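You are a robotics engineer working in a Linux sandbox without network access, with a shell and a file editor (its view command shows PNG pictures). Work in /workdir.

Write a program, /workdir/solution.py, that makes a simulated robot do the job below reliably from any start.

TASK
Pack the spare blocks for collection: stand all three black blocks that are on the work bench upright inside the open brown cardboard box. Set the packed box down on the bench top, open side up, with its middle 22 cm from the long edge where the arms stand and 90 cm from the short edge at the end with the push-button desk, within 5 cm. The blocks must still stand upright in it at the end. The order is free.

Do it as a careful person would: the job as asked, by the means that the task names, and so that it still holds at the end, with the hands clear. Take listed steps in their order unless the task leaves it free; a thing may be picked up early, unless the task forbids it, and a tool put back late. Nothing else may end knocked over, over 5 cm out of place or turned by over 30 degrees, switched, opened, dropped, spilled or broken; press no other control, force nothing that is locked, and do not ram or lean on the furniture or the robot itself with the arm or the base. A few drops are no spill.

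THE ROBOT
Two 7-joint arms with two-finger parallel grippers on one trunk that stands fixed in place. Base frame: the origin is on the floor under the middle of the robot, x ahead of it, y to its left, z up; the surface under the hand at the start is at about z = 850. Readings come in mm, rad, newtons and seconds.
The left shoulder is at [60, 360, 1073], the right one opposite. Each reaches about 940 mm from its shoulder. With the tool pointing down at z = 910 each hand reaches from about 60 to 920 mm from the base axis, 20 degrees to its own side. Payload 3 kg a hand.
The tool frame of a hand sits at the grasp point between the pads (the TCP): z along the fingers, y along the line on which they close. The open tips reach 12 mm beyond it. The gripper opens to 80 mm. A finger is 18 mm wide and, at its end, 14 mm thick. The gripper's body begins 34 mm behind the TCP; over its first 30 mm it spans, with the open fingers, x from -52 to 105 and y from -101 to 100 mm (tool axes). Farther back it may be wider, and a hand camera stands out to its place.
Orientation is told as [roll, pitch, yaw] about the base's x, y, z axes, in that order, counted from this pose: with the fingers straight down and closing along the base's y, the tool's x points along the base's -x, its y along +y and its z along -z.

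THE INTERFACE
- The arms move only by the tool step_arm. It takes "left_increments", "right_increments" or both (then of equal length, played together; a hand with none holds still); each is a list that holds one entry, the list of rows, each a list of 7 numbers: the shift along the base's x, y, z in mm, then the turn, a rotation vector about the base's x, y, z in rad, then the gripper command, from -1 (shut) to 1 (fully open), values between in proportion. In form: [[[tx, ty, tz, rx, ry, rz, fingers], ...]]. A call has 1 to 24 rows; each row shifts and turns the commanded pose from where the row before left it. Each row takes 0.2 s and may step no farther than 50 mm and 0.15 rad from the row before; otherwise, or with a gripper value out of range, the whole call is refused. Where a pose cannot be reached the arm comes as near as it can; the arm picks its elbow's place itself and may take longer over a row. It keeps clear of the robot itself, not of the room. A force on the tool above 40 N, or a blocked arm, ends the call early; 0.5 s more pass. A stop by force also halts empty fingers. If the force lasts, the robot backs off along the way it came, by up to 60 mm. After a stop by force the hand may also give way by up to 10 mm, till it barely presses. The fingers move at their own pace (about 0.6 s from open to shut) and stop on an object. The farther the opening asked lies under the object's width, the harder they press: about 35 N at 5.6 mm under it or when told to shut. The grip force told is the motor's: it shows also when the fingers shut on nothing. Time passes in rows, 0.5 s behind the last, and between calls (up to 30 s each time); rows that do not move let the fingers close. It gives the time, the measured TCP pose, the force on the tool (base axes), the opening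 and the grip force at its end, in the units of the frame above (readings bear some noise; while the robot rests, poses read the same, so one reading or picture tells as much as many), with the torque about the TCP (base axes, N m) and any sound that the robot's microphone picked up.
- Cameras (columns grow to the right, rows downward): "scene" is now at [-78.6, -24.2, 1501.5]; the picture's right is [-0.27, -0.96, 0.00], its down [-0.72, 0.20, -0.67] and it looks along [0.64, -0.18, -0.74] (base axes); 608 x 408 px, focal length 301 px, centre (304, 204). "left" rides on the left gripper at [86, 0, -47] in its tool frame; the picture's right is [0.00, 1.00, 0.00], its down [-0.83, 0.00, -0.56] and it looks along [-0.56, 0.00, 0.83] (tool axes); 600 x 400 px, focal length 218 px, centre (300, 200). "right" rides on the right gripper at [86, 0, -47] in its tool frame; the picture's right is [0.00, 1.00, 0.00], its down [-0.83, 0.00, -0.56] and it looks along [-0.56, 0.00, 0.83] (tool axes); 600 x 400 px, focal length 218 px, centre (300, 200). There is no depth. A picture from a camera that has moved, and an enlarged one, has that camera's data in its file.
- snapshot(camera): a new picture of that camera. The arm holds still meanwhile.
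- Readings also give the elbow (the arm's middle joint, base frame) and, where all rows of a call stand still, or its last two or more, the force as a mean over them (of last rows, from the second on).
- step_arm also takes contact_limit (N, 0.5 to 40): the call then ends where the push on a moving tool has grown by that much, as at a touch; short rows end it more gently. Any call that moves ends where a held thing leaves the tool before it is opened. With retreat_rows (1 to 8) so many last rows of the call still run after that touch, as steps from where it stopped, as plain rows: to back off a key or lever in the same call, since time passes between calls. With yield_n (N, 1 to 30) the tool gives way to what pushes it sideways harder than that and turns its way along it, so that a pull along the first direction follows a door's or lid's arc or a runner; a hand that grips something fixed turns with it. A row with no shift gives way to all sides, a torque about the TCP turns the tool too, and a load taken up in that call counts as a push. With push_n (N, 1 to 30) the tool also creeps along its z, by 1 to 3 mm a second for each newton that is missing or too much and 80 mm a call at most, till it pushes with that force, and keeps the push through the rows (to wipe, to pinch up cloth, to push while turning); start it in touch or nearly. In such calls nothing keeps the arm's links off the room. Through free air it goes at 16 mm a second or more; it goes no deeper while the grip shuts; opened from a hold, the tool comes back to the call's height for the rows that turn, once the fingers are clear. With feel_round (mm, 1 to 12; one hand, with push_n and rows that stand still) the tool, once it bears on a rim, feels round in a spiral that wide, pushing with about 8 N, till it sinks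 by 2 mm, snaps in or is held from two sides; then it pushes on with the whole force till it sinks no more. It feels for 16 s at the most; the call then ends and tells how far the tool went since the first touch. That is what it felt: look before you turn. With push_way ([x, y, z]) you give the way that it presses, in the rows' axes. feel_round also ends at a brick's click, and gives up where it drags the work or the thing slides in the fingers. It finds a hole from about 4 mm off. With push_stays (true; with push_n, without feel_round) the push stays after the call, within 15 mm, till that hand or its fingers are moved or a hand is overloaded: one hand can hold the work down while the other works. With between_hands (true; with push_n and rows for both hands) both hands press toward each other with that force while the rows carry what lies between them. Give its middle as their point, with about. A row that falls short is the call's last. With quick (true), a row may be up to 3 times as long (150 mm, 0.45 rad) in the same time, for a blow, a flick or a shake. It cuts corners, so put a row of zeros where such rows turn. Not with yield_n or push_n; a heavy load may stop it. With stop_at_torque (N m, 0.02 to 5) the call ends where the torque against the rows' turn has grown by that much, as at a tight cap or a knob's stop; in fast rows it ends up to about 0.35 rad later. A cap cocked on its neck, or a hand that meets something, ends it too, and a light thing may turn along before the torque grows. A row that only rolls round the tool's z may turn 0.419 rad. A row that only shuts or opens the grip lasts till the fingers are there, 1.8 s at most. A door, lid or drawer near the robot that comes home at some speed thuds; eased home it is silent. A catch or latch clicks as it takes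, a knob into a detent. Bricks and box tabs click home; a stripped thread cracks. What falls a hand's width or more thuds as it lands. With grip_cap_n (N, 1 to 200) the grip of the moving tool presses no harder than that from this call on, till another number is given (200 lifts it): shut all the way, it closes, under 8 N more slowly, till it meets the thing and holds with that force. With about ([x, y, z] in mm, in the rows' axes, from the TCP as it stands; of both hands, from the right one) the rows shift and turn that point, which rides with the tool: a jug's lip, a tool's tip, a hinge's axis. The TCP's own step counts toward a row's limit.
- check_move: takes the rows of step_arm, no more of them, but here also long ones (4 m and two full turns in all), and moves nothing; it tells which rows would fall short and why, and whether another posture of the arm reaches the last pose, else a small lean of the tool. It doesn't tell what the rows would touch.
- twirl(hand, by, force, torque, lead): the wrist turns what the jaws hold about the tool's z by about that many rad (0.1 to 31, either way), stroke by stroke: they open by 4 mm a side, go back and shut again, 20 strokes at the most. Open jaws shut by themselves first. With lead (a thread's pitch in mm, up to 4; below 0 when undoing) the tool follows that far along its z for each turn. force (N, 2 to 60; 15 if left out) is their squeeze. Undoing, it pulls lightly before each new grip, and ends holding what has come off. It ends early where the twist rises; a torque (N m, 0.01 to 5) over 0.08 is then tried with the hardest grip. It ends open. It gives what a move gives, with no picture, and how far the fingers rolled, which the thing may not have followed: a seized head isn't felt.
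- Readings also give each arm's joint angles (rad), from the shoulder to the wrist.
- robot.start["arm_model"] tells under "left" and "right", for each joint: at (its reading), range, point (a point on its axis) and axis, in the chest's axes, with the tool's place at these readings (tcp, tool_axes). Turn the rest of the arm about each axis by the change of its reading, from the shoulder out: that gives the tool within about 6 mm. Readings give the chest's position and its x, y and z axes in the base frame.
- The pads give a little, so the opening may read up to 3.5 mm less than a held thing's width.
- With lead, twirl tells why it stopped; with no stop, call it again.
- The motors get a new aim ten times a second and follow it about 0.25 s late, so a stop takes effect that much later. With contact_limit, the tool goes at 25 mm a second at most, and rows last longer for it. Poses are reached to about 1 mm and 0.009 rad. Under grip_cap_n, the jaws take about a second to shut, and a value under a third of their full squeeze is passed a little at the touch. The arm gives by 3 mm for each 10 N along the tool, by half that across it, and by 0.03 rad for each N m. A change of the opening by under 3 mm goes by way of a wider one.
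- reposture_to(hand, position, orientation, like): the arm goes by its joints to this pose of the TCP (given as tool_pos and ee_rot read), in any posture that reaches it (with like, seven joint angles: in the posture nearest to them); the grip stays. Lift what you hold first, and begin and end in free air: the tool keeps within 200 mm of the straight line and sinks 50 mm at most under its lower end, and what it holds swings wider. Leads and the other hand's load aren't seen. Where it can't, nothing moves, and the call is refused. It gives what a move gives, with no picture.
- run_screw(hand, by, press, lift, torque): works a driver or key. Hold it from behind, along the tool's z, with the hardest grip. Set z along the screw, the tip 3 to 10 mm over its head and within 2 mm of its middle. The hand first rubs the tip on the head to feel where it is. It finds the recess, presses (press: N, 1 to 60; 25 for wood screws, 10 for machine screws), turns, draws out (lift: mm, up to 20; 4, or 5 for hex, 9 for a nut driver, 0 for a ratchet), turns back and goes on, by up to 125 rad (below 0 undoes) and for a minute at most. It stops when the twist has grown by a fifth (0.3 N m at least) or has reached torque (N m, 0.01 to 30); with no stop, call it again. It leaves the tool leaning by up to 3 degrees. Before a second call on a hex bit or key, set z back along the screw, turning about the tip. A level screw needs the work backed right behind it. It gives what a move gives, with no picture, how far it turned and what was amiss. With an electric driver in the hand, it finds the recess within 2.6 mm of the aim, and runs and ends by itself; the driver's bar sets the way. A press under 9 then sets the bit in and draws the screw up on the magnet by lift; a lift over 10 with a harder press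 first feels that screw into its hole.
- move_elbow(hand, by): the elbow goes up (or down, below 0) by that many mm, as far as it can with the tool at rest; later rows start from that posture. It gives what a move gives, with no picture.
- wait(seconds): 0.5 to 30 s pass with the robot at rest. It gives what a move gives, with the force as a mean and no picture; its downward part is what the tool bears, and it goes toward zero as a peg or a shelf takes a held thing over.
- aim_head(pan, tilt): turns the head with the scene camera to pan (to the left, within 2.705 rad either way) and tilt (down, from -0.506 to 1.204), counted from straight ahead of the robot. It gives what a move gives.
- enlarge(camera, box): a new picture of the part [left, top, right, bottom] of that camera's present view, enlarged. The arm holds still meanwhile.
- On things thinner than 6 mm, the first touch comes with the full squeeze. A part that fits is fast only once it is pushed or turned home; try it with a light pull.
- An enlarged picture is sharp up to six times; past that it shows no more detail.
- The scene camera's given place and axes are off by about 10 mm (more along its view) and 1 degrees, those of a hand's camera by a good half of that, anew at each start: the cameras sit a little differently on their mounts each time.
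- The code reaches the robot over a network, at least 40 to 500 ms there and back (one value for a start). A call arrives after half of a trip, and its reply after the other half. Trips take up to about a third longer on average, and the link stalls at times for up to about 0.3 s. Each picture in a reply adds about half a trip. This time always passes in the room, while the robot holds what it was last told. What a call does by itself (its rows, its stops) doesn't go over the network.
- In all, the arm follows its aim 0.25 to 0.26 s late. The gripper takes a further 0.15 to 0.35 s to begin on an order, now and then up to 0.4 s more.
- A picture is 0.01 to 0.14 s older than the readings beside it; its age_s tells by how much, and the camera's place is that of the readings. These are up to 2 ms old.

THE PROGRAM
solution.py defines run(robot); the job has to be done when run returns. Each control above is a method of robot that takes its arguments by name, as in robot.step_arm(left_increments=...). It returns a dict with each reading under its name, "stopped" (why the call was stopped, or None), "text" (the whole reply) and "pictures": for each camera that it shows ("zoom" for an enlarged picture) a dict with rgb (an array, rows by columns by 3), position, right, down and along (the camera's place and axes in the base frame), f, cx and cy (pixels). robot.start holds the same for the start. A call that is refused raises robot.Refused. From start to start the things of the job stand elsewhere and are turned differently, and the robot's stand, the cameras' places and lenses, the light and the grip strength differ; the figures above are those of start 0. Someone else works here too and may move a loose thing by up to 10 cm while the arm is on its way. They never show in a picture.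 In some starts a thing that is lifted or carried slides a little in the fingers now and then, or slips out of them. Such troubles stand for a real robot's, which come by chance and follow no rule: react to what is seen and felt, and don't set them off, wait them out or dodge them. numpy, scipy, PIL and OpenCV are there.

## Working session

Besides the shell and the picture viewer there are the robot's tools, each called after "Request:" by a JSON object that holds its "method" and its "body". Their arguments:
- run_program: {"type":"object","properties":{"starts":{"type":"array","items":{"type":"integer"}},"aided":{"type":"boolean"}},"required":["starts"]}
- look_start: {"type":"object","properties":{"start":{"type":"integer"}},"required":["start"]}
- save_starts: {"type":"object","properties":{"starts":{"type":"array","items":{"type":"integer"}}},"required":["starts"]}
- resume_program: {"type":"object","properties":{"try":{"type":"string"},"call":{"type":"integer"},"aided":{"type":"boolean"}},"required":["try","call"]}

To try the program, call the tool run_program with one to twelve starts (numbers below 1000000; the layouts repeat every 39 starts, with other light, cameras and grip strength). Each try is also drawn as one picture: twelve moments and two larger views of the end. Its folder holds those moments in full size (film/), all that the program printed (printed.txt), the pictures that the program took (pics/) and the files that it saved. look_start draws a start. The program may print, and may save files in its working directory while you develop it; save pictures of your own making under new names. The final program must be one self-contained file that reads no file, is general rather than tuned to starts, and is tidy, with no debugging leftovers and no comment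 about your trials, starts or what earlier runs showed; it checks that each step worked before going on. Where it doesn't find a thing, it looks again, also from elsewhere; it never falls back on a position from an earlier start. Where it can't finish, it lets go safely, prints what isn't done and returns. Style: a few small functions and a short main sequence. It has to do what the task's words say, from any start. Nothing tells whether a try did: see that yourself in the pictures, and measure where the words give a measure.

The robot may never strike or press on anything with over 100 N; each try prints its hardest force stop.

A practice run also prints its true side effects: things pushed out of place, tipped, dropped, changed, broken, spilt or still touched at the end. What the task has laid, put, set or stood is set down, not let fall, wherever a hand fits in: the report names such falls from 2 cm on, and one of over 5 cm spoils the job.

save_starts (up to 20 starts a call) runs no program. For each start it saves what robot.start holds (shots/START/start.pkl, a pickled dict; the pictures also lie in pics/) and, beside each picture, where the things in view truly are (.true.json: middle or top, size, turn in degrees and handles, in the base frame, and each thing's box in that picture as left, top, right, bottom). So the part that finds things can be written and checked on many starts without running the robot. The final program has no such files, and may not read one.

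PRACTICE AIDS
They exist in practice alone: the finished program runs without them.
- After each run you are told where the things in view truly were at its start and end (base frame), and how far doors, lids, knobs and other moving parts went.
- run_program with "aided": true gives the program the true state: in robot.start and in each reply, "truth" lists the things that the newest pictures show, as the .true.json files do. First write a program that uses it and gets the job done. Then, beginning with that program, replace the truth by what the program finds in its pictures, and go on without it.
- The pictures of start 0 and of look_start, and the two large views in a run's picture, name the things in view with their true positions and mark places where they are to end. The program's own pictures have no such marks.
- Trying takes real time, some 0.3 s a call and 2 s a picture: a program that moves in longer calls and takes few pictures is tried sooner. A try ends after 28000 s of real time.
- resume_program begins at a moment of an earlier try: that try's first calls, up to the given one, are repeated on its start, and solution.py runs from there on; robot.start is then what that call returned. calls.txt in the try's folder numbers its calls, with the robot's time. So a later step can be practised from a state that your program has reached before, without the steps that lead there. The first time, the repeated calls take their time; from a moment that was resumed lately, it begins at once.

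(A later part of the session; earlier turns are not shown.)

View /workdir/v/a.png

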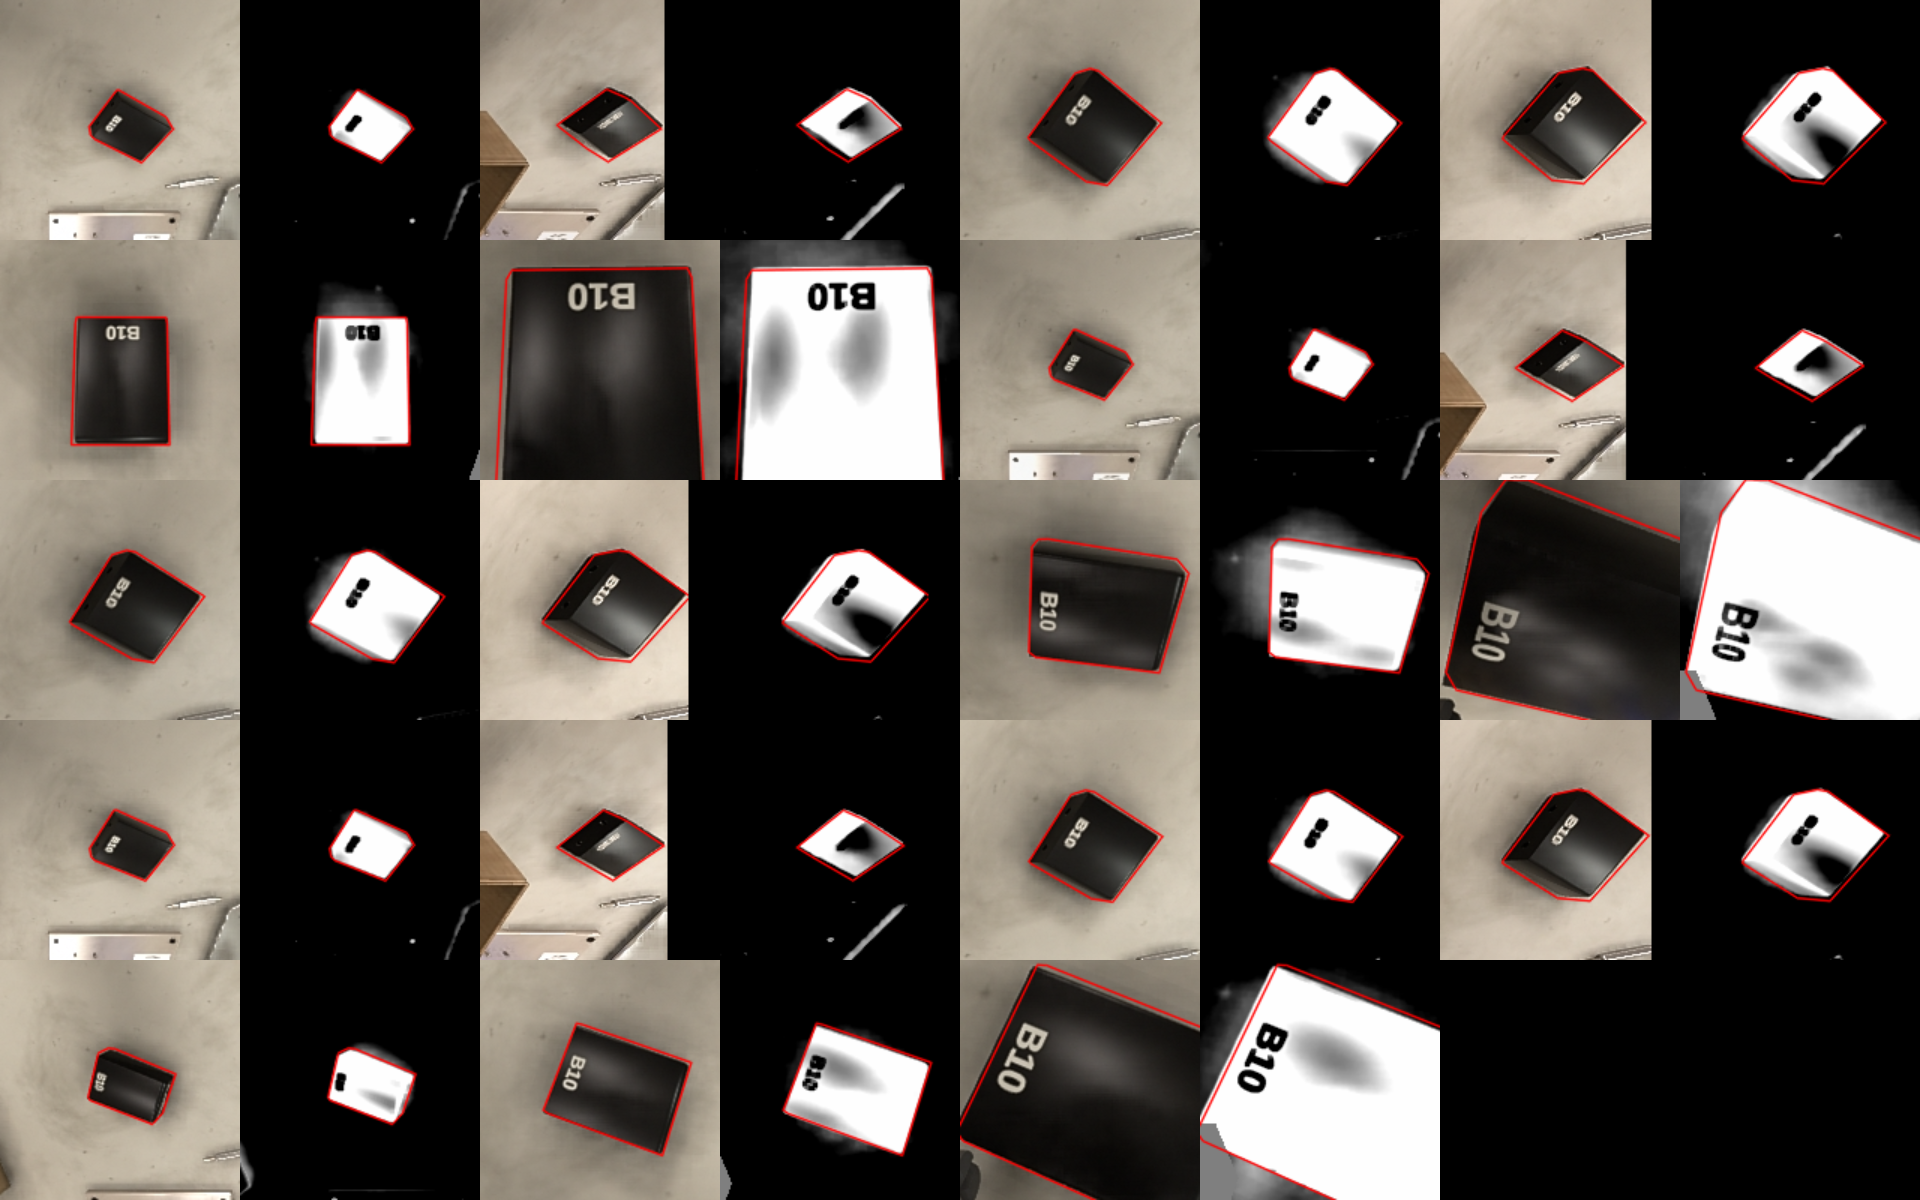

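```bash
cd /workdir && ls && wc -l core.py tail.py && sed -n 1,330p core.py
```

```text
aided.py
bench.py
cal.py
col.py
core.py
core_v1.py
data.py
ed.py
exp_slide.py
lg.sh
lib0.py
lib1.py
mont.py
mounts.pkl
mounts.py
padcal.py
padcal2.py
per.py
pics
plot.py
rep.py
rot.pkl
rot.py
runs
shots
solution.py
start0
summ.py
t.py
tail.py
v
  933 core.py
   67 tail.py
 1000 total
"""Stand three black blocks in the cardboard box and set the box down at its collection place.

The robot looks, does one thing, and looks again until the pictures show the job done.
Lengths are in mm, angles in rad. A hand pose is [x, y, z, roll, pitch, yaw] in the base frame.
"""
import itertools
from dataclasses import dataclass, replace
from functools import partial

import cv2
import numpy as np
from scipy.optimize import least_squares, minimize
from scipy.spatial.transform import Rotation

SIDE = {'left': 1, 'right': -1}
BENCH, BOX_FLOOR, RIM = 850, 856, 1010
BENCH_DEPTH = 800
FROM_CORNER = np.array([220, 900])           # the box's place, from the bench's front right corner
PACKING_X = 580                              # both hands reach into the box this far ahead
SLOTS = ((0, 44), (36, -44), (-36, -44))     # places in the box that leave room for the hand
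OPEN, TRAVEL, ABOVE_RIM = 80, 1080, 980      # full opening, safe TCP height, hand body just clear
QUARTER = np.pi / 2


class Setback(Exception):
    """A step did not work; the robot has to let go and look again."""


class Slip(Setback):
    """The held thing has left the fingers."""


class Lost(Exception):
    """Something that the job needs cannot be found or reached."""


# ---------------------------------------------------------------- shapes

def corners(xs, ys, zs):
    return np.array(list(itertools.product(xs, ys, zs)), float)


def lattice(*ranges):
    return corners(*[np.linspace(a, b, int(abs(b - a) / 20) + 2) for a, b in ranges])


def spin(angle):
    return np.array([[np.cos(angle), -np.sin(angle)], [np.sin(angle), np.cos(angle)]])


def wrap(angle, period=2 * np.pi):
    return (angle + period / 2) % period - period / 2


BLOCK = np.vstack([corners((-36, 36), (-18, 18), (-48, 42)), corners((-36, 36), (-12, 12), (48,))])
LABEL = corners((-18, 18), (18,), (-41, -24))
# Which of a block's axes lie along x, y and z. A lying block's top end points along its x.
STANCES = {'upright': [0, 1, 2], 'flat': [2, 0, 1], 'on edge': [2, 1, 0]}
SHAPES = {kind: BLOCK[:, order] + [0, 0, BLOCK[:, order[2]].max()] for kind, order in STANCES.items()}
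SHAPES['box'] = np.vstack([
    corners((-154, 154), (-114, 114), (0,)), corners((-158, 158), (-118, 118), (160,)),
    corners((-173, 173), (-112, 112), (60,)), corners((-152, 152), (-133, 133), (60,))])
INNER, OUTER = np.array([150, 110]), np.array([158, 118])    # half sizes of the box at its rim
PAD = np.vstack([corners((-8.9, 8.9), (40.2, 48.4), (-6.3, 7.5)), corners((-5, 5), (40.2, 48.4), (10.5,))])
FINGER = np.vstack([corners((-9, 9), (0, width), (z,))
                    for width, z in ((14, 12), (14, -6), (20, -20), (26, -34))])
HAND = np.vstack([
    lattice((-16, 16), (-101, 101), (-34, -100)), lattice((-30, 30), (-80, 80), (-34, -100)),
    lattice((-52, 105), (-18, 18), (-34, -80)), corners((-45, 0, 45), (-45, 0, 45), (-120, -150)),
    corners((-70, 0, 70), (-70, 0, 70), (-180, -220, -260))])


@dataclass(frozen=True)
class Thing:
    """The box, or a block in one of its stances."""
    kind: str
    x: float
    y: float
    yaw: float
    foot: float = BENCH

    @property
    def xy(self):
        return np.array([self.x, self.y])

    @property
    def extent(self):
        """Half length, half width and height."""
        return SHAPES[self.kind].max(axis=0)

    @property
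    def boxed(self):
        return self.foot > BENCH

    def at(self, u, v):
        return self.xy + spin(self.yaw) @ [u, v]

    def local(self, points):
        return (np.asarray(points)[..., :2] - self.xy) @ spin(self.yaw)

    def place(self, points):
        return np.c_[points[:, :2] @ spin(self.yaw).T + self.xy, points[:, 2] + self.foot]

    def outline(self):
        return self.place(SHAPES[self.kind])

    def gap(self, xy):
        """Distance from the footprint."""
        return np.linalg.norm(np.maximum(abs(self.local(xy)) - self.extent[:2], 0), axis=-1)

    def clearance(self, points):
        """Least distance of the points from the block, or from the box's walls and hanging flaps."""
        side = self.gap(points)
        if self.kind == 'box':
            local = abs(self.local(points))
            flare = np.clip(0.16 * (RIM - points[:, 2:]), 0, 16)
            side = np.linalg.norm(np.maximum(local - OUTER - flare, 0), axis=1)
            side = np.maximum(side, (INNER - local).min(axis=1))
        return np.hypot(side, np.maximum(points[:, 2] - self.foot - self.extent[2], 0)).min()


# ---------------------------------------------------------------- hand poses

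def tool_axes(pose):
    return Rotation.from_euler('xyz', pose[3:]).as_matrix() * [-1, 1, -1]


def from_tool(pose, points):
    return pose[:3] + points @ tool_axes(pose).T


def hand_points(opening):
    finger = FINGER + [0, opening / 2, 0]
    return np.vstack([HAND, finger, finger * [1, -1, 1]])


def wrist_middle(hand, xy):
    """The yaw at which the wrist is in the middle of its range."""
    return np.arctan2(xy[1] - 360 * SIDE[hand], xy[0] - 60) - SIDE[hand] * np.pi / 4


def hand_pose(hand, xy, z, yaw=0.0, pitch=0.0):
    middle = wrist_middle(hand, xy)
    return np.array([xy[0], xy[1], z, 0, pitch, middle + wrap(yaw - middle)])


def rest_pose(hand):
    return hand_pose(hand, (330, 550 * SIDE[hand]), 1250)


def at_height(pose, z):
    return np.r_[pose[:2], z, pose[3:]]


def strain(hand, pose):
    """How awkward a pose is for the arm; infinite if it is out of reach."""
    span = np.linalg.norm(from_tool(pose, np.array([0, 0, -207])) - [60, 360 * SIDE[hand], 1073])
    twist = abs(pose[5] - wrist_middle(hand, pose))
    if not 250 < span < 780 or twist > 2.65:
        return np.inf
    return (span - 500) ** 2 / 200 + 20 * twist ** 2


# ---------------------------------------------------------------- pictures

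def ramp(value, middle, half):
    return np.clip((value - middle) / half, -1, 1)


def hull_mask(pixels, shape):
    hull = cv2.convexHull(np.round(16 * pixels).astype(np.int32))
    return cv2.fillConvexPoly(np.zeros(shape, np.uint8), hull, 1, shift=4).view(bool)


def climb(score, start, steps):
    """The nearby maximum of score."""
    simplex = np.vstack([np.zeros(len(start)), np.eye(len(start))])
    for scale in (1, 0.3):
        best = minimize(lambda x: -score(start + x * steps * scale), simplex[0], method='Nelder-Mead',
                        options={'initial_simplex': simplex, 'xatol': 0.05, 'fatol': np.inf})
        start = start + best.x * steps * scale
    return start


@dataclass
class Camera:
    """The bench's colour in a hand camera, and how the camera is turned and shifted on its mount."""
    white: tuple = (1, 1, 1)
    turn: tuple = (0, 0, 0)
    shift: tuple = (0, 0, 0)


class View:
    """A hand camera's picture. Its masks run from 1 (yes) through 0 (cannot tell) to -1 (no)."""

    def __init__(self, picture, camera):
        self.axes = np.c_[picture['right'], picture['down'], picture['along']] @ Rotation.from_rotvec(camera.turn).as_matrix()
        self.eye = picture['position'] + self.axes @ camera.shift
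        self.focal, self.centre = picture['f'], np.array([picture['cx'], picture['cy']]) - 0.5
        self.colour = cv2.GaussianBlur(picture['rgb'].astype(np.float32), (0, 0), 0.7) / np.float32(camera.white)
        self.light = self.colour.mean(axis=2)
        red, green, blue = np.moveaxis(self.colour, 2, 0)
        warmth = red - blue
        hue = (red - green) / np.maximum(warmth, 0.05)
        matt = cv2.morphologyEx(self.light, cv2.MORPH_OPEN, np.ones((3, 3)))
        self.dark = np.minimum(np.interp(matt, (0.25, 0.38, 0.5, 0.7), (1, 0.4, 0, -1)),
                               np.interp(warmth, (0.05, 0.09, 0.12, 0.16), (1, 0, -0.2, -1)))
        self.brown = np.minimum(ramp(warmth, 0.12, 0.06), ramp(abs(hue - 0.48), 0.17, -0.04))
        self.pale = np.minimum(ramp(self.light, 0.55, 0.1), ramp(warmth / (self.light + 0.01), 0.13, -0.05))

    def project(self, points):
        seen = (points - self.eye) @ self.axes
        return seen[:, :2] / np.maximum(seen[:, 2:], 5) * self.focal + self.centre

    def paint(self, points):
        """The pixels that the convex hull of the points covers."""
        return hull_mask(self.project(points), self.light.shape)

    def within(self, image, points):
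        """The image's values inside the convex hull of the points."""
        pixels = self.project(points)
        (left, top), (right, bottom) = np.maximum([pixels.min(axis=0), pixels.max(axis=0) + 2], 0).astype(int)
        part = image[top:bottom, left:right]
        return part[hull_mask(pixels - [left, top], part.shape)] if part.size else np.zeros(0)

    def sample(self, image, points):
        """The image's values at the points, 0 outside the picture."""
        pixels = np.round(self.project(points)).astype(int)[:, ::-1] + 1
        row, column = np.clip(pixels, 0, np.add(self.light.shape, 1)).T
        return np.pad(image, 1)[row, column]

    def discount(self, corner, pose, opening):
        """Leave out the fingers, and the floor and machines beyond the bench."""
        bench = self.paint(corners((corner[0] + 4, corner[0] + BENCH_DEPTH), (corner[1], 1000), (BENCH,)))
        self.brown[bench & (self.dark > 0)] = 0
        finger = FINGER * [1.5, 1.4, 1.1] + [0, opening / 2 - 3, 0]
        for mask in (self.dark, self.brown):
            mask[~bench & (mask > 0)] = 0
            for part in (finger, finger * [1, -1, 1], corners((-50, 36), (-100, 100), (-32,))):
                mask[self.paint(from_tool(pose, part))] = 0
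        return self


def mount_turn(pictures):
    """How the camera is turned on its mount: the rays to a feature seen twice have to meet."""
    sift, sights, pairs = cv2.SIFT_create(contrastThreshold=0.02, enable_precise_upscale=True), [], []
    for picture in pictures:
        view, (spots, looks) = View(picture, Camera()), sift.detectAndCompute(picture['rgb'], None)
        sights.append((view, np.array([[*(spot.pt - view.centre) / view.focal, 1] for spot in spots]), looks))
    for (one, rays, looks), (other, other_rays, other_looks) in itertools.combinations(sights, 2):
        i, j = np.array([(best.queryIdx, best.trainIdx) for best, second in cv2.BFMatcher().knnMatch(
            looks, other_looks, k=2) if best.distance < 0.7 * second.distance]).T
        moved = np.linalg.norm(rays[i] - other_rays[j], axis=1) > 0.05
        pairs.append((one, rays[i[moved]], other, other_rays[j[moved]]))

    def misses(turn):
        matrix, pixels = Rotation.from_rotvec(turn).as_matrix(), [50 * turn]
        for one, rays, other, other_rays in pairs:
            normals = np.cross(rays @ (one.axes @ matrix).T, other.eye - one.eye)
            miss = np.sum(normals * (other_rays @ (other.axes @ matrix).T), axis=1) / np.linalg.norm(normals, axis=1)
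            pixels.append(miss * other.focal)
        return np.concatenate(pixels)

    rough = least_squares(misses, np.zeros(3), loss='cauchy', f_scale=2).x
    return least_squares(misses, rough, loss='cauchy', f_scale=0.4).x


def mount_shift(pictures, pose, camera):
    """How far the camera sits from its given place, told by the dark finger pads; None if unclear."""
    view = View(dict(pictures[-1], rgb=np.max([picture['rgb'] for picture in pictures], axis=0)), camera)
    pads = [from_tool(pose, PAD * [1, side, 1]) for side in (1, -1)]
    dark = ramp(view.light / np.percentile(view.light[240:370, 110:490], 6), 1.6, -0.3)

    def covered(shift):
        return np.concatenate([view.within(dark, pad - view.axes @ shift) for pad in pads])

    shift = climb(lambda shift: covered(shift).sum(), max(corners(*[(-8, 0, 8)] * 3), key=lambda s: covered(s).sum()), 4)
    return shift if covered(shift).mean() > 0.4 else None


def bench_corner(views):
    """The front right corner of the pale bench top; None if unclear."""
    xs, ys = np.arange(100, 480, 2.0), np.arange(-1250, -650, 2.0)
    pale = np.mean([view.sample(view.pale, corners(xs, ys, (BENCH,))) for view in views], axis=0)
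    pale = pale.reshape(len(xs), len(ys))
    total = pale[::-1, ::-1].cumsum(axis=0).cumsum(axis=1)[::-1, ::-1]
    i, j = np.unravel_index(total.argmax(), total.shape)
    clear = i > 10 and j > 10 and max(pale[i - 10:i, j:].mean(), pale[i:, j - 10:j].mean()) < 0 < total[i, j]
    return np.array([xs[i], ys[j]]) if clear else None


# A layer is a view together with the mask in which a thing is sought.

def cover(layers, thing):
    outline = thing.outline()
    return sum(view.within(mask, outline).sum() for view, mask in layers)


def match(layers, thing):
    """How fully the thing's outline is filled in the two views that show it best."""
    filled = [view.within(mask, thing.outline()) for view, mask in layers]
    return np.mean(sorted(pixels.sum() / max(len(pixels), 400) for pixels in filled)[-2:])


def fit(layers, guess, inertia=0.0):
    """Shift and turn the guess until its outline fits; inertia holds it where the views say nothing."""
    start, scale = np.array([guess.x, guess.y, guess.yaw]), np.array([1, 1, guess.extent[0]])

    def score(x):
        return cover(layers, Thing(guess.kind, *x, guess.foot)) - inertia * np.sum(((x - start) * scale) ** 2)

    return Thing(guess.kind, *climb(score, start, 10 / scale), guess.foot)


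def search(layers, kinds, seeds, foot, tries=1):
    """The best fitting thing near any of the seed points; None if the masks show none."""
    votes = np.array([view.sample(mask, seeds) for view, mask in layers])
    seeds = seeds[(votes.max(axis=0) > 0.5) & (votes.min(axis=0) > -0.5)]
    if not len(seeds):
        return None
    score, fits = partial(cover, layers), []
    for kind in kinds:
        guesses = [max((Thing(kind, x, y, yaw, foot) for x, y, _ in seeds[::1 + len(seeds) // 60]), key=score)
                   for yaw in np.arange(8) * np.pi / 8]
        fits += [fit(layers, guess) for guess in sorted(guesses, key=score)[-tries:]]
    return max(fits, key=score)


def without(layers, things):
    """The layers with the pixels that these things explain set aside."""
```

```bash
cd /workdir && sed -n 330,660p core.py
```

```text
    """The layers with the pixels that these things explain set aside."""
    for thing in things:
        layers = [(view, mask * ~view.paint(thing.outline())) for view, mask in layers]
    return layers


def box_layers(views):
    return [(view, view.brown) for view in views]


def block_layers(views, box, boxed):
    """The dark masks for blocks in the box, or else around it. Pixels that refute a block count double."""
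    layers = []
    for view in views:
        mouth = view.paint(box.place(corners((-152, 152), (-112, 112), (RIM - BENCH,))))
        hidden = ~mouth if boxed else mouth | view.paint(box.outline()) & (view.dark < 0)
        layers.append((view, np.minimum(view.dark, 2 * view.dark) * ~hidden))
    return layers


def find_box(views, corner):
    seeds = corners(corner[0] + np.arange(100, 720, 40), np.arange(-600, 600, 40), (BENCH + 90,))
    box = search(box_layers(views), ['box'], seeds, BENCH, tries=8)
    if box and match(box_layers(views), box) > 0.35:
        return replace(box, yaw=QUARTER + wrap(box.yaw - QUARTER, np.pi))
    return None


def arrange(layers, seeds, foot, blocks):
    """Add blocks while dark pixels call for them, and revise each beside the others: (evidence, block) pairs."""
    def best_beside(others, seeds):
        for other in others:
            seeds = seeds[other.gap(seeds) > 12]
        block = search(without(layers, others), STANCES, seeds, foot)
        return [block] if block and all(other.gap(block.xy) > 8 for other in others) else []

    def evidence(block):
        return match(without(layers, set(blocks) - {block}), block)

    while len(blocks) < 3 and (more := [block for block in best_beside(blocks, seeds) if evidence(block) > 0.2]):
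        blocks = blocks + more
    for _ in range(len(blocks) * min(len(blocks), 2)):
        block, *blocks = blocks
        rest, near = without(layers, blocks), np.linalg.norm(seeds[:, :2] - block.xy, axis=1) < 30
        blocks.append(max(fit(rest, block), *best_beside(blocks, seeds[near]), block, key=partial(cover, rest)))
    return [(evidence(block), block) for block in blocks]


def find_blocks(views, box, corner):
    """The three blocks, or as many of them as the views show."""
    def explained(found):
        blocks = [block for _, block in found]
        return sum(cover(without(inside, blocks[:i]), block) - 300 for i, block in enumerate(blocks))

    inside, outside = block_layers(views, box, True), block_layers(views, box, False)
    seeds = corners(corner[0] + np.arange(10, 700, 12), np.arange(corner[1], 900, 12), (BENCH + 28,))
    boxed = (abs(box.local(seeds)) < INNER).all(axis=1)
    slots = [Thing('upright', *box.at(*slot), box.yaw + QUARTER, BOX_FLOOR) for slot in SLOTS]
    starts = {(), tuple(block for block in slots if match(inside, block) > 0.2)}
    found = max((arrange(inside, seeds[boxed], BOX_FLOOR, list(start)) for start in starts), key=explained)
    found = sorted(found + arrange(outside, seeds[~boxed], BENCH, []), key=lambda pair: -pair[0])
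    return [top_end_first(views, block) for evidence, block in found[:3] if evidence > 0.25]


def top_end_first(views, block):
    """Point a lying block's x to its top end; the white lettering is at its foot."""
    def lettering(guess):
        total, middle = 0, [0, 0, guess.extent[2] / 2]
        for view, face in itertools.product(views, (1, -1)):
            label = guess.place((LABEL * [1, face, 1])[:, STANCES[guess.kind]] + middle)
            normal = guess.place(np.array([[0, face, 0], [0, 0, 0]])[:, STANCES[guess.kind]])
            if (view.eye - label[0]) @ (normal[0] - normal[1]) > 0:
                strokes = cv2.morphologyEx(view.light, cv2.MORPH_TOPHAT, np.ones((9, 9)))
                total += view.within(strokes, label).sum()
        return total

    return block if block.kind == 'upright' else max(block, replace(block, yaw=block.yaw + np.pi), key=lettering)


# ---------------------------------------------------------------- the robot

class Bot:
    """The two arms and their cameras."""

    def __init__(self, robot):
        self.robot, self.state = robot, robot.start
        self.aim = {hand: self.pose(hand) for hand in SIDE}
        self.opening = dict.fromkeys(SIDE, OPEN)
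        self.holding = []
        self.cameras, self.corner = {}, None

    def pose(self, hand):
        position, (roll, pitch, yaw) = self.state[hand + '_tool_pos'], self.state[hand + '_ee_rot']
        return hand_pose(hand, position, position[2], yaw, pitch) + [0, 0, 0, roll, 0, 0]

    def width(self, hand):
        return self.state[hand + '_gripper_width']

    def rows(self, hand, poses):
        poses = np.vstack([self.aim[hand], poses])
        turns = Rotation.from_euler('xyz', poses[:, 3:])
        rows = np.c_[np.diff(poses[:, :3], axis=0), (turns[1:] * turns[:-1].inv()).as_rotvec(),
                     np.full(len(poses) - 1, self.opening[hand] / 40 - 1)]
        return {hand + '_increments': [rows.tolist()]}

    def can_reach(self, hand, path):
        """Whether the hand can follow the path while the other one makes way."""
        rows = {}
        for arm in SIDE:
            stops = np.vstack([self.aim[arm], path if arm == hand else [rest_pose(arm)] * len(path)])
            rows.update(self.rows(arm, np.vstack([np.linspace(a, b, 24 // len(path) + 1)[1:]
                                                  for a, b in zip(stops, stops[1:])])))
        return not self.robot.check_move(**rows).get(hand + ' hand would fall short')

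    def play(self, paths, step=45, **options):
        """Send the hands through their waypoints together; True if the move was stopped."""
        paths = {hand: np.vstack([self.aim[hand], path]) for hand, path in paths.items()}
        legs = np.max([np.maximum(np.linalg.norm(np.diff(path[:, :3], axis=0), axis=1) / step,
                                  np.linalg.norm(np.diff(path[:, 3:], axis=0), axis=1) / 0.135)
                       for path in paths.values()], axis=0)
        knots = np.r_[0, np.cumsum(legs + 1e-6)]
        pace = np.cumsum(np.r_[0.5, np.ones(int(knots[-1])), 0.5, 0])
        for times in np.split(pace / pace[-1] * knots[-1], range(24, len(pace), 24)):
            rows = {}
            for hand, path in paths.items():
                poses = np.array([np.interp(times, knots, values) for values in path.T]).T
                rows.update(self.rows(hand, poses))
                self.aim[hand] = poses[-1]
            self.state = self.robot.step_arm(**rows, **options)
            if self.state['stopped'] or 'push_n' in options:
                self.aim.update({hand: self.pose(hand) for hand in paths})
            if any(self.width(hand) < 4 or 'left the tool' in (self.state['stopped'] or '') for hand in self.holding):
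                raise Slip('the load slipped')
            if self.state['stopped']:
                return True
        return False

    def drift(self, paths, step=45):
        """A move through free air that may fall short."""
        self.play(paths, step)
        self.aim.update({hand: self.pose(hand) for hand in paths})

    def move(self, paths, step=45):
        """A move that has to arrive."""
        stopped = self.play(paths, step)
        errors = np.array([self.pose(hand) - self.aim[hand] for hand in paths])
        if stopped or np.any(abs(errors) > [8, 8, 8, 0.06, 0.06, 0.06]):
            self.aim.update({hand: self.pose(hand) for hand in paths})
            raise Setback('an arm did not arrive')

    def feel(self, poses, force=5):
        """Go slowly to the poses; True if a touch ended the move."""
        return self.play({hand: [pose] for hand, pose in poses.items()}, contact_limit=force)

    def go_above(self, poses):
        """Bring the hands over the poses at a safe height, and an idle hand out of the way."""
        self.move({hand: [at_height(poses[hand], TRAVEL) if hand in poses else rest_pose(hand)] for hand in SIDE})

    def jaws(self, openings):
        self.opening.update({hand: min(opening, OPEN) for hand, opening in openings.items()})
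        rows = {}
        for hand in openings:
            rows.update(self.rows(hand, [self.aim[hand]]))
        self.state = self.robot.step_arm(**rows)

    def grip(self, hand, width):
        self.jaws({hand: 0})
        if not -8 < self.width(hand) - width < 8:
            raise Setback('the grip missed')
        self.holding.append(hand)

    def let_go(self, hands):
        """Open a little, draw straight up, and open fully."""
        self.holding = []
        self.jaws({hand: self.width(hand) + 10 for hand in hands})
        self.drift({hand: [at_height(self.aim[hand], self.aim[hand][2] + 35)] for hand in hands}, step=15)
        self.drift({hand: [at_height(self.aim[hand], max(TRAVEL, self.aim[hand][2]))] for hand in hands})
        self.jaws(dict.fromkeys(hands, OPEN))

    def withdraw(self):
        """Set down whatever is still held and take the hands clear."""
        loaded, self.holding = [hand for hand in self.holding if self.width(hand) > 4], []
        if loaded:
            self.feel({hand: at_height(self.aim[hand], BENCH + 15) for hand in loaded})
        low = [hand for hand in SIDE if self.aim[hand][2] < TRAVEL - 10 or self.opening[hand] < OPEN]
        if low:
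            self.let_go(low)

    def picture(self, hand):
        return self.robot.snapshot(camera=hand)['pictures'][hand]

    def look(self, hand):
        view = View(self.picture(hand), self.cameras[hand])
        return view.discount(self.corner, self.pose(hand), self.width(hand))

    def spread(self, x, y, half, z, pitch):
        """Hold the hands up on either side of (x, y)."""
        self.drift({hand: [hand_pose(hand, (x, y + side * half), z, 0, pitch)] for hand, side in SIDE.items()})

    def look_from(self, *viewpoint):
        self.spread(*viewpoint)
        return [self.look(hand) for hand in SIDE]


def calibrate(bot):
    """Learn each camera's colour and mounting, and where the bench's corner is."""
    pictures = {hand: [] for hand in SIDE}
    strip = lattice((380, 520), (-800, 800), (BENCH, BENCH))
    for count, (x, half, z) in enumerate(((430, 520, 1250), (430, 560, 1110), (420, 660, 1180), (400, 780, 1230),
                                          (330, 720, 1250), (480, 620, 1230), (360, 850, 1200))):
        bot.spread(x, 0, half, z, 0.3)
        for hand, taken in pictures.items():
            taken.append(bot.picture(hand))
        if count < 3:
            continue
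        for hand, taken in pictures.items():
            views = [View(picture, Camera()) for picture in taken]
            colours = np.hstack([[view.sample(view.colour[..., i], strip) for i in range(3)] for view in views])
            camera = Camera(np.median(colours[:, colours.any(axis=0)], axis=1), mount_turn(taken))
            bot.cameras[hand] = replace(camera, shift=mount_shift(taken, bot.pose(hand), camera))
        if all(camera.shift is not None for camera in bot.cameras.values()):
            bot.corner = bench_corner([View(picture, bot.cameras['right']) for picture in pictures['right'][2:]])
            if bot.corner is not None:
                return
    raise Lost('the corner of the bench was not found')


def look_into(bot, box):
    """Views of the box from both sides and from straight above."""
    x, hand = min(box.x + 10, 660), 'left' if box.y > 0 else 'right'
    views = bot.look_from(x, box.y, 150, 1200, 0.2)
    bot.spread(x, box.y - 150 * SIDE[hand], 150, 1200, 0.2)
    return views + [bot.look(hand)]


def survey(bot):
    """Find the box and the blocks, from more viewpoints as long as any is missing."""
    views, box, blocks = [], None, []
    for viewpoint in ((330, 0, 240, 1250, 0), (400, 0, 620, 1250, 0.2), (600, 0, 330, 1250, 0.3)):
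        views += bot.look_from(*viewpoint)
        if not box:
            rough = find_box(views, bot.corner)
            above = look_into(bot, rough) if rough else []
            box = rough and find_box(above, bot.corner)
            views += above
        blocks = find_blocks(views, box, bot.corner) if box else []
        if len(blocks) == 3:
            break
    if not box:
        raise Lost('the box was not found')
    return Scene(box, blocks, bot.corner)


# ---------------------------------------------------------------- planning

@dataclass
class Scene:
    box: Thing
    blocks: list
    corner: np.ndarray

    def others(self, block):
        return [other for other in self.blocks if other is not block]

    def clearance(self, points, block):
        """Least distance of the points from the bench, the box and all blocks but one."""
        return min(points[:, 2].min() - BENCH, *[thing.clearance(points) for thing in [self.box] + self.others(block)])

    def box_way(self, xy):
        """The box's poses on its way to xy, where it is turned along the bench."""
        shifts = [Thing('box', *point, self.box.yaw) for point in np.linspace(self.box.xy, xy, 6)]
        return shifts + [Thing('box', *xy, yaw) for yaw in np.linspace(self.box.yaw, QUARTER, 9)[1:]]

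    def packing_way(self):
        """As box_way, to where the box is packed; only the box as it stands if that is near enough."""
        place = np.array([PACKING_X, self.corner[1] + FROM_CORNER[1]])
        ready = np.linalg.norm(self.box.xy - place) < 45 and abs(self.box.yaw - QUARTER) < 0.25
        return [self.box] if ready else self.box_way(place)

    def in_the_open(self, xy, way):
        """Whether a block here is clear of the bench's edge and of the box's way."""
        return xy[0] > self.corner[0] + 130 and way[-1].gap(xy) > 115 and min(box.gap(xy) for box in way) > 70

    def free_spots(self, block, room):
        """Empty places on the front strip of the bench."""
        way = self.packing_way()
        spots = corners(self.corner[0] + np.array([150, 180, 210]), np.arange(self.corner[1] + 170, 760, 30), (0,))
        gaps = np.min([thing.gap(spots) for thing in way + self.others(block)], axis=0)
        return spots[gaps > room, :2]

    def slot_of(self, block):
        """The slot in which the block stands upright, if any."""
        return next((slot for slot in SLOTS if block.kind == 'upright' and block.boxed
                     and np.linalg.norm(self.box.at(*slot) - block.xy) < 28), None)

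    def askew(self, block):
        """How far a standing block's ends are from where its slot would have them."""
        turn = wrap(block.yaw - self.box.yaw - QUARTER, np.pi)
        return np.linalg.norm(self.box.at(*self.slot_of(block)) - block.xy) + 30 * abs(turn)


@dataclass(frozen=True)
class Grip:
    """How a hand holds a block: ahead of its middle, above its foot, turned and pitched."""
    hand: str
    ahead: float
    height: float
    turn: float
    pitch: float

    def on(self, block):
        yaw = block.yaw + self.turn
        xy = block.xy + spin(yaw) @ [self.ahead, 0]
        return hand_pose(self.hand, xy, block.foot + self.height, yaw, self.pitch)

    def width(self, block):
        return 2 * block.extent[round(self.turn / QUARTER + 1) % 2]


def shifting(block, targets):
    """Ways to move the block, as it is, to a target: (grip, grip at the target, target)."""
    upright = block.kind == 'upright'
    turns = np.arange(0, 4, 1 if upright else 2) * QUARTER
    for hand, turn, pitch in itertools.product(SIDE, turns, (0, 0.35, -0.35)):
        depth = 14 if block.kind == 'flat' else 18 if pitch else 22
        for ahead in (0,) if upright or pitch else (0, 22, -22):
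            grip = Grip(hand, ahead, block.extent[2] - depth, turn, pitch)
            yield from ((grip, grip, target) for target in targets)


def raising(block):
```

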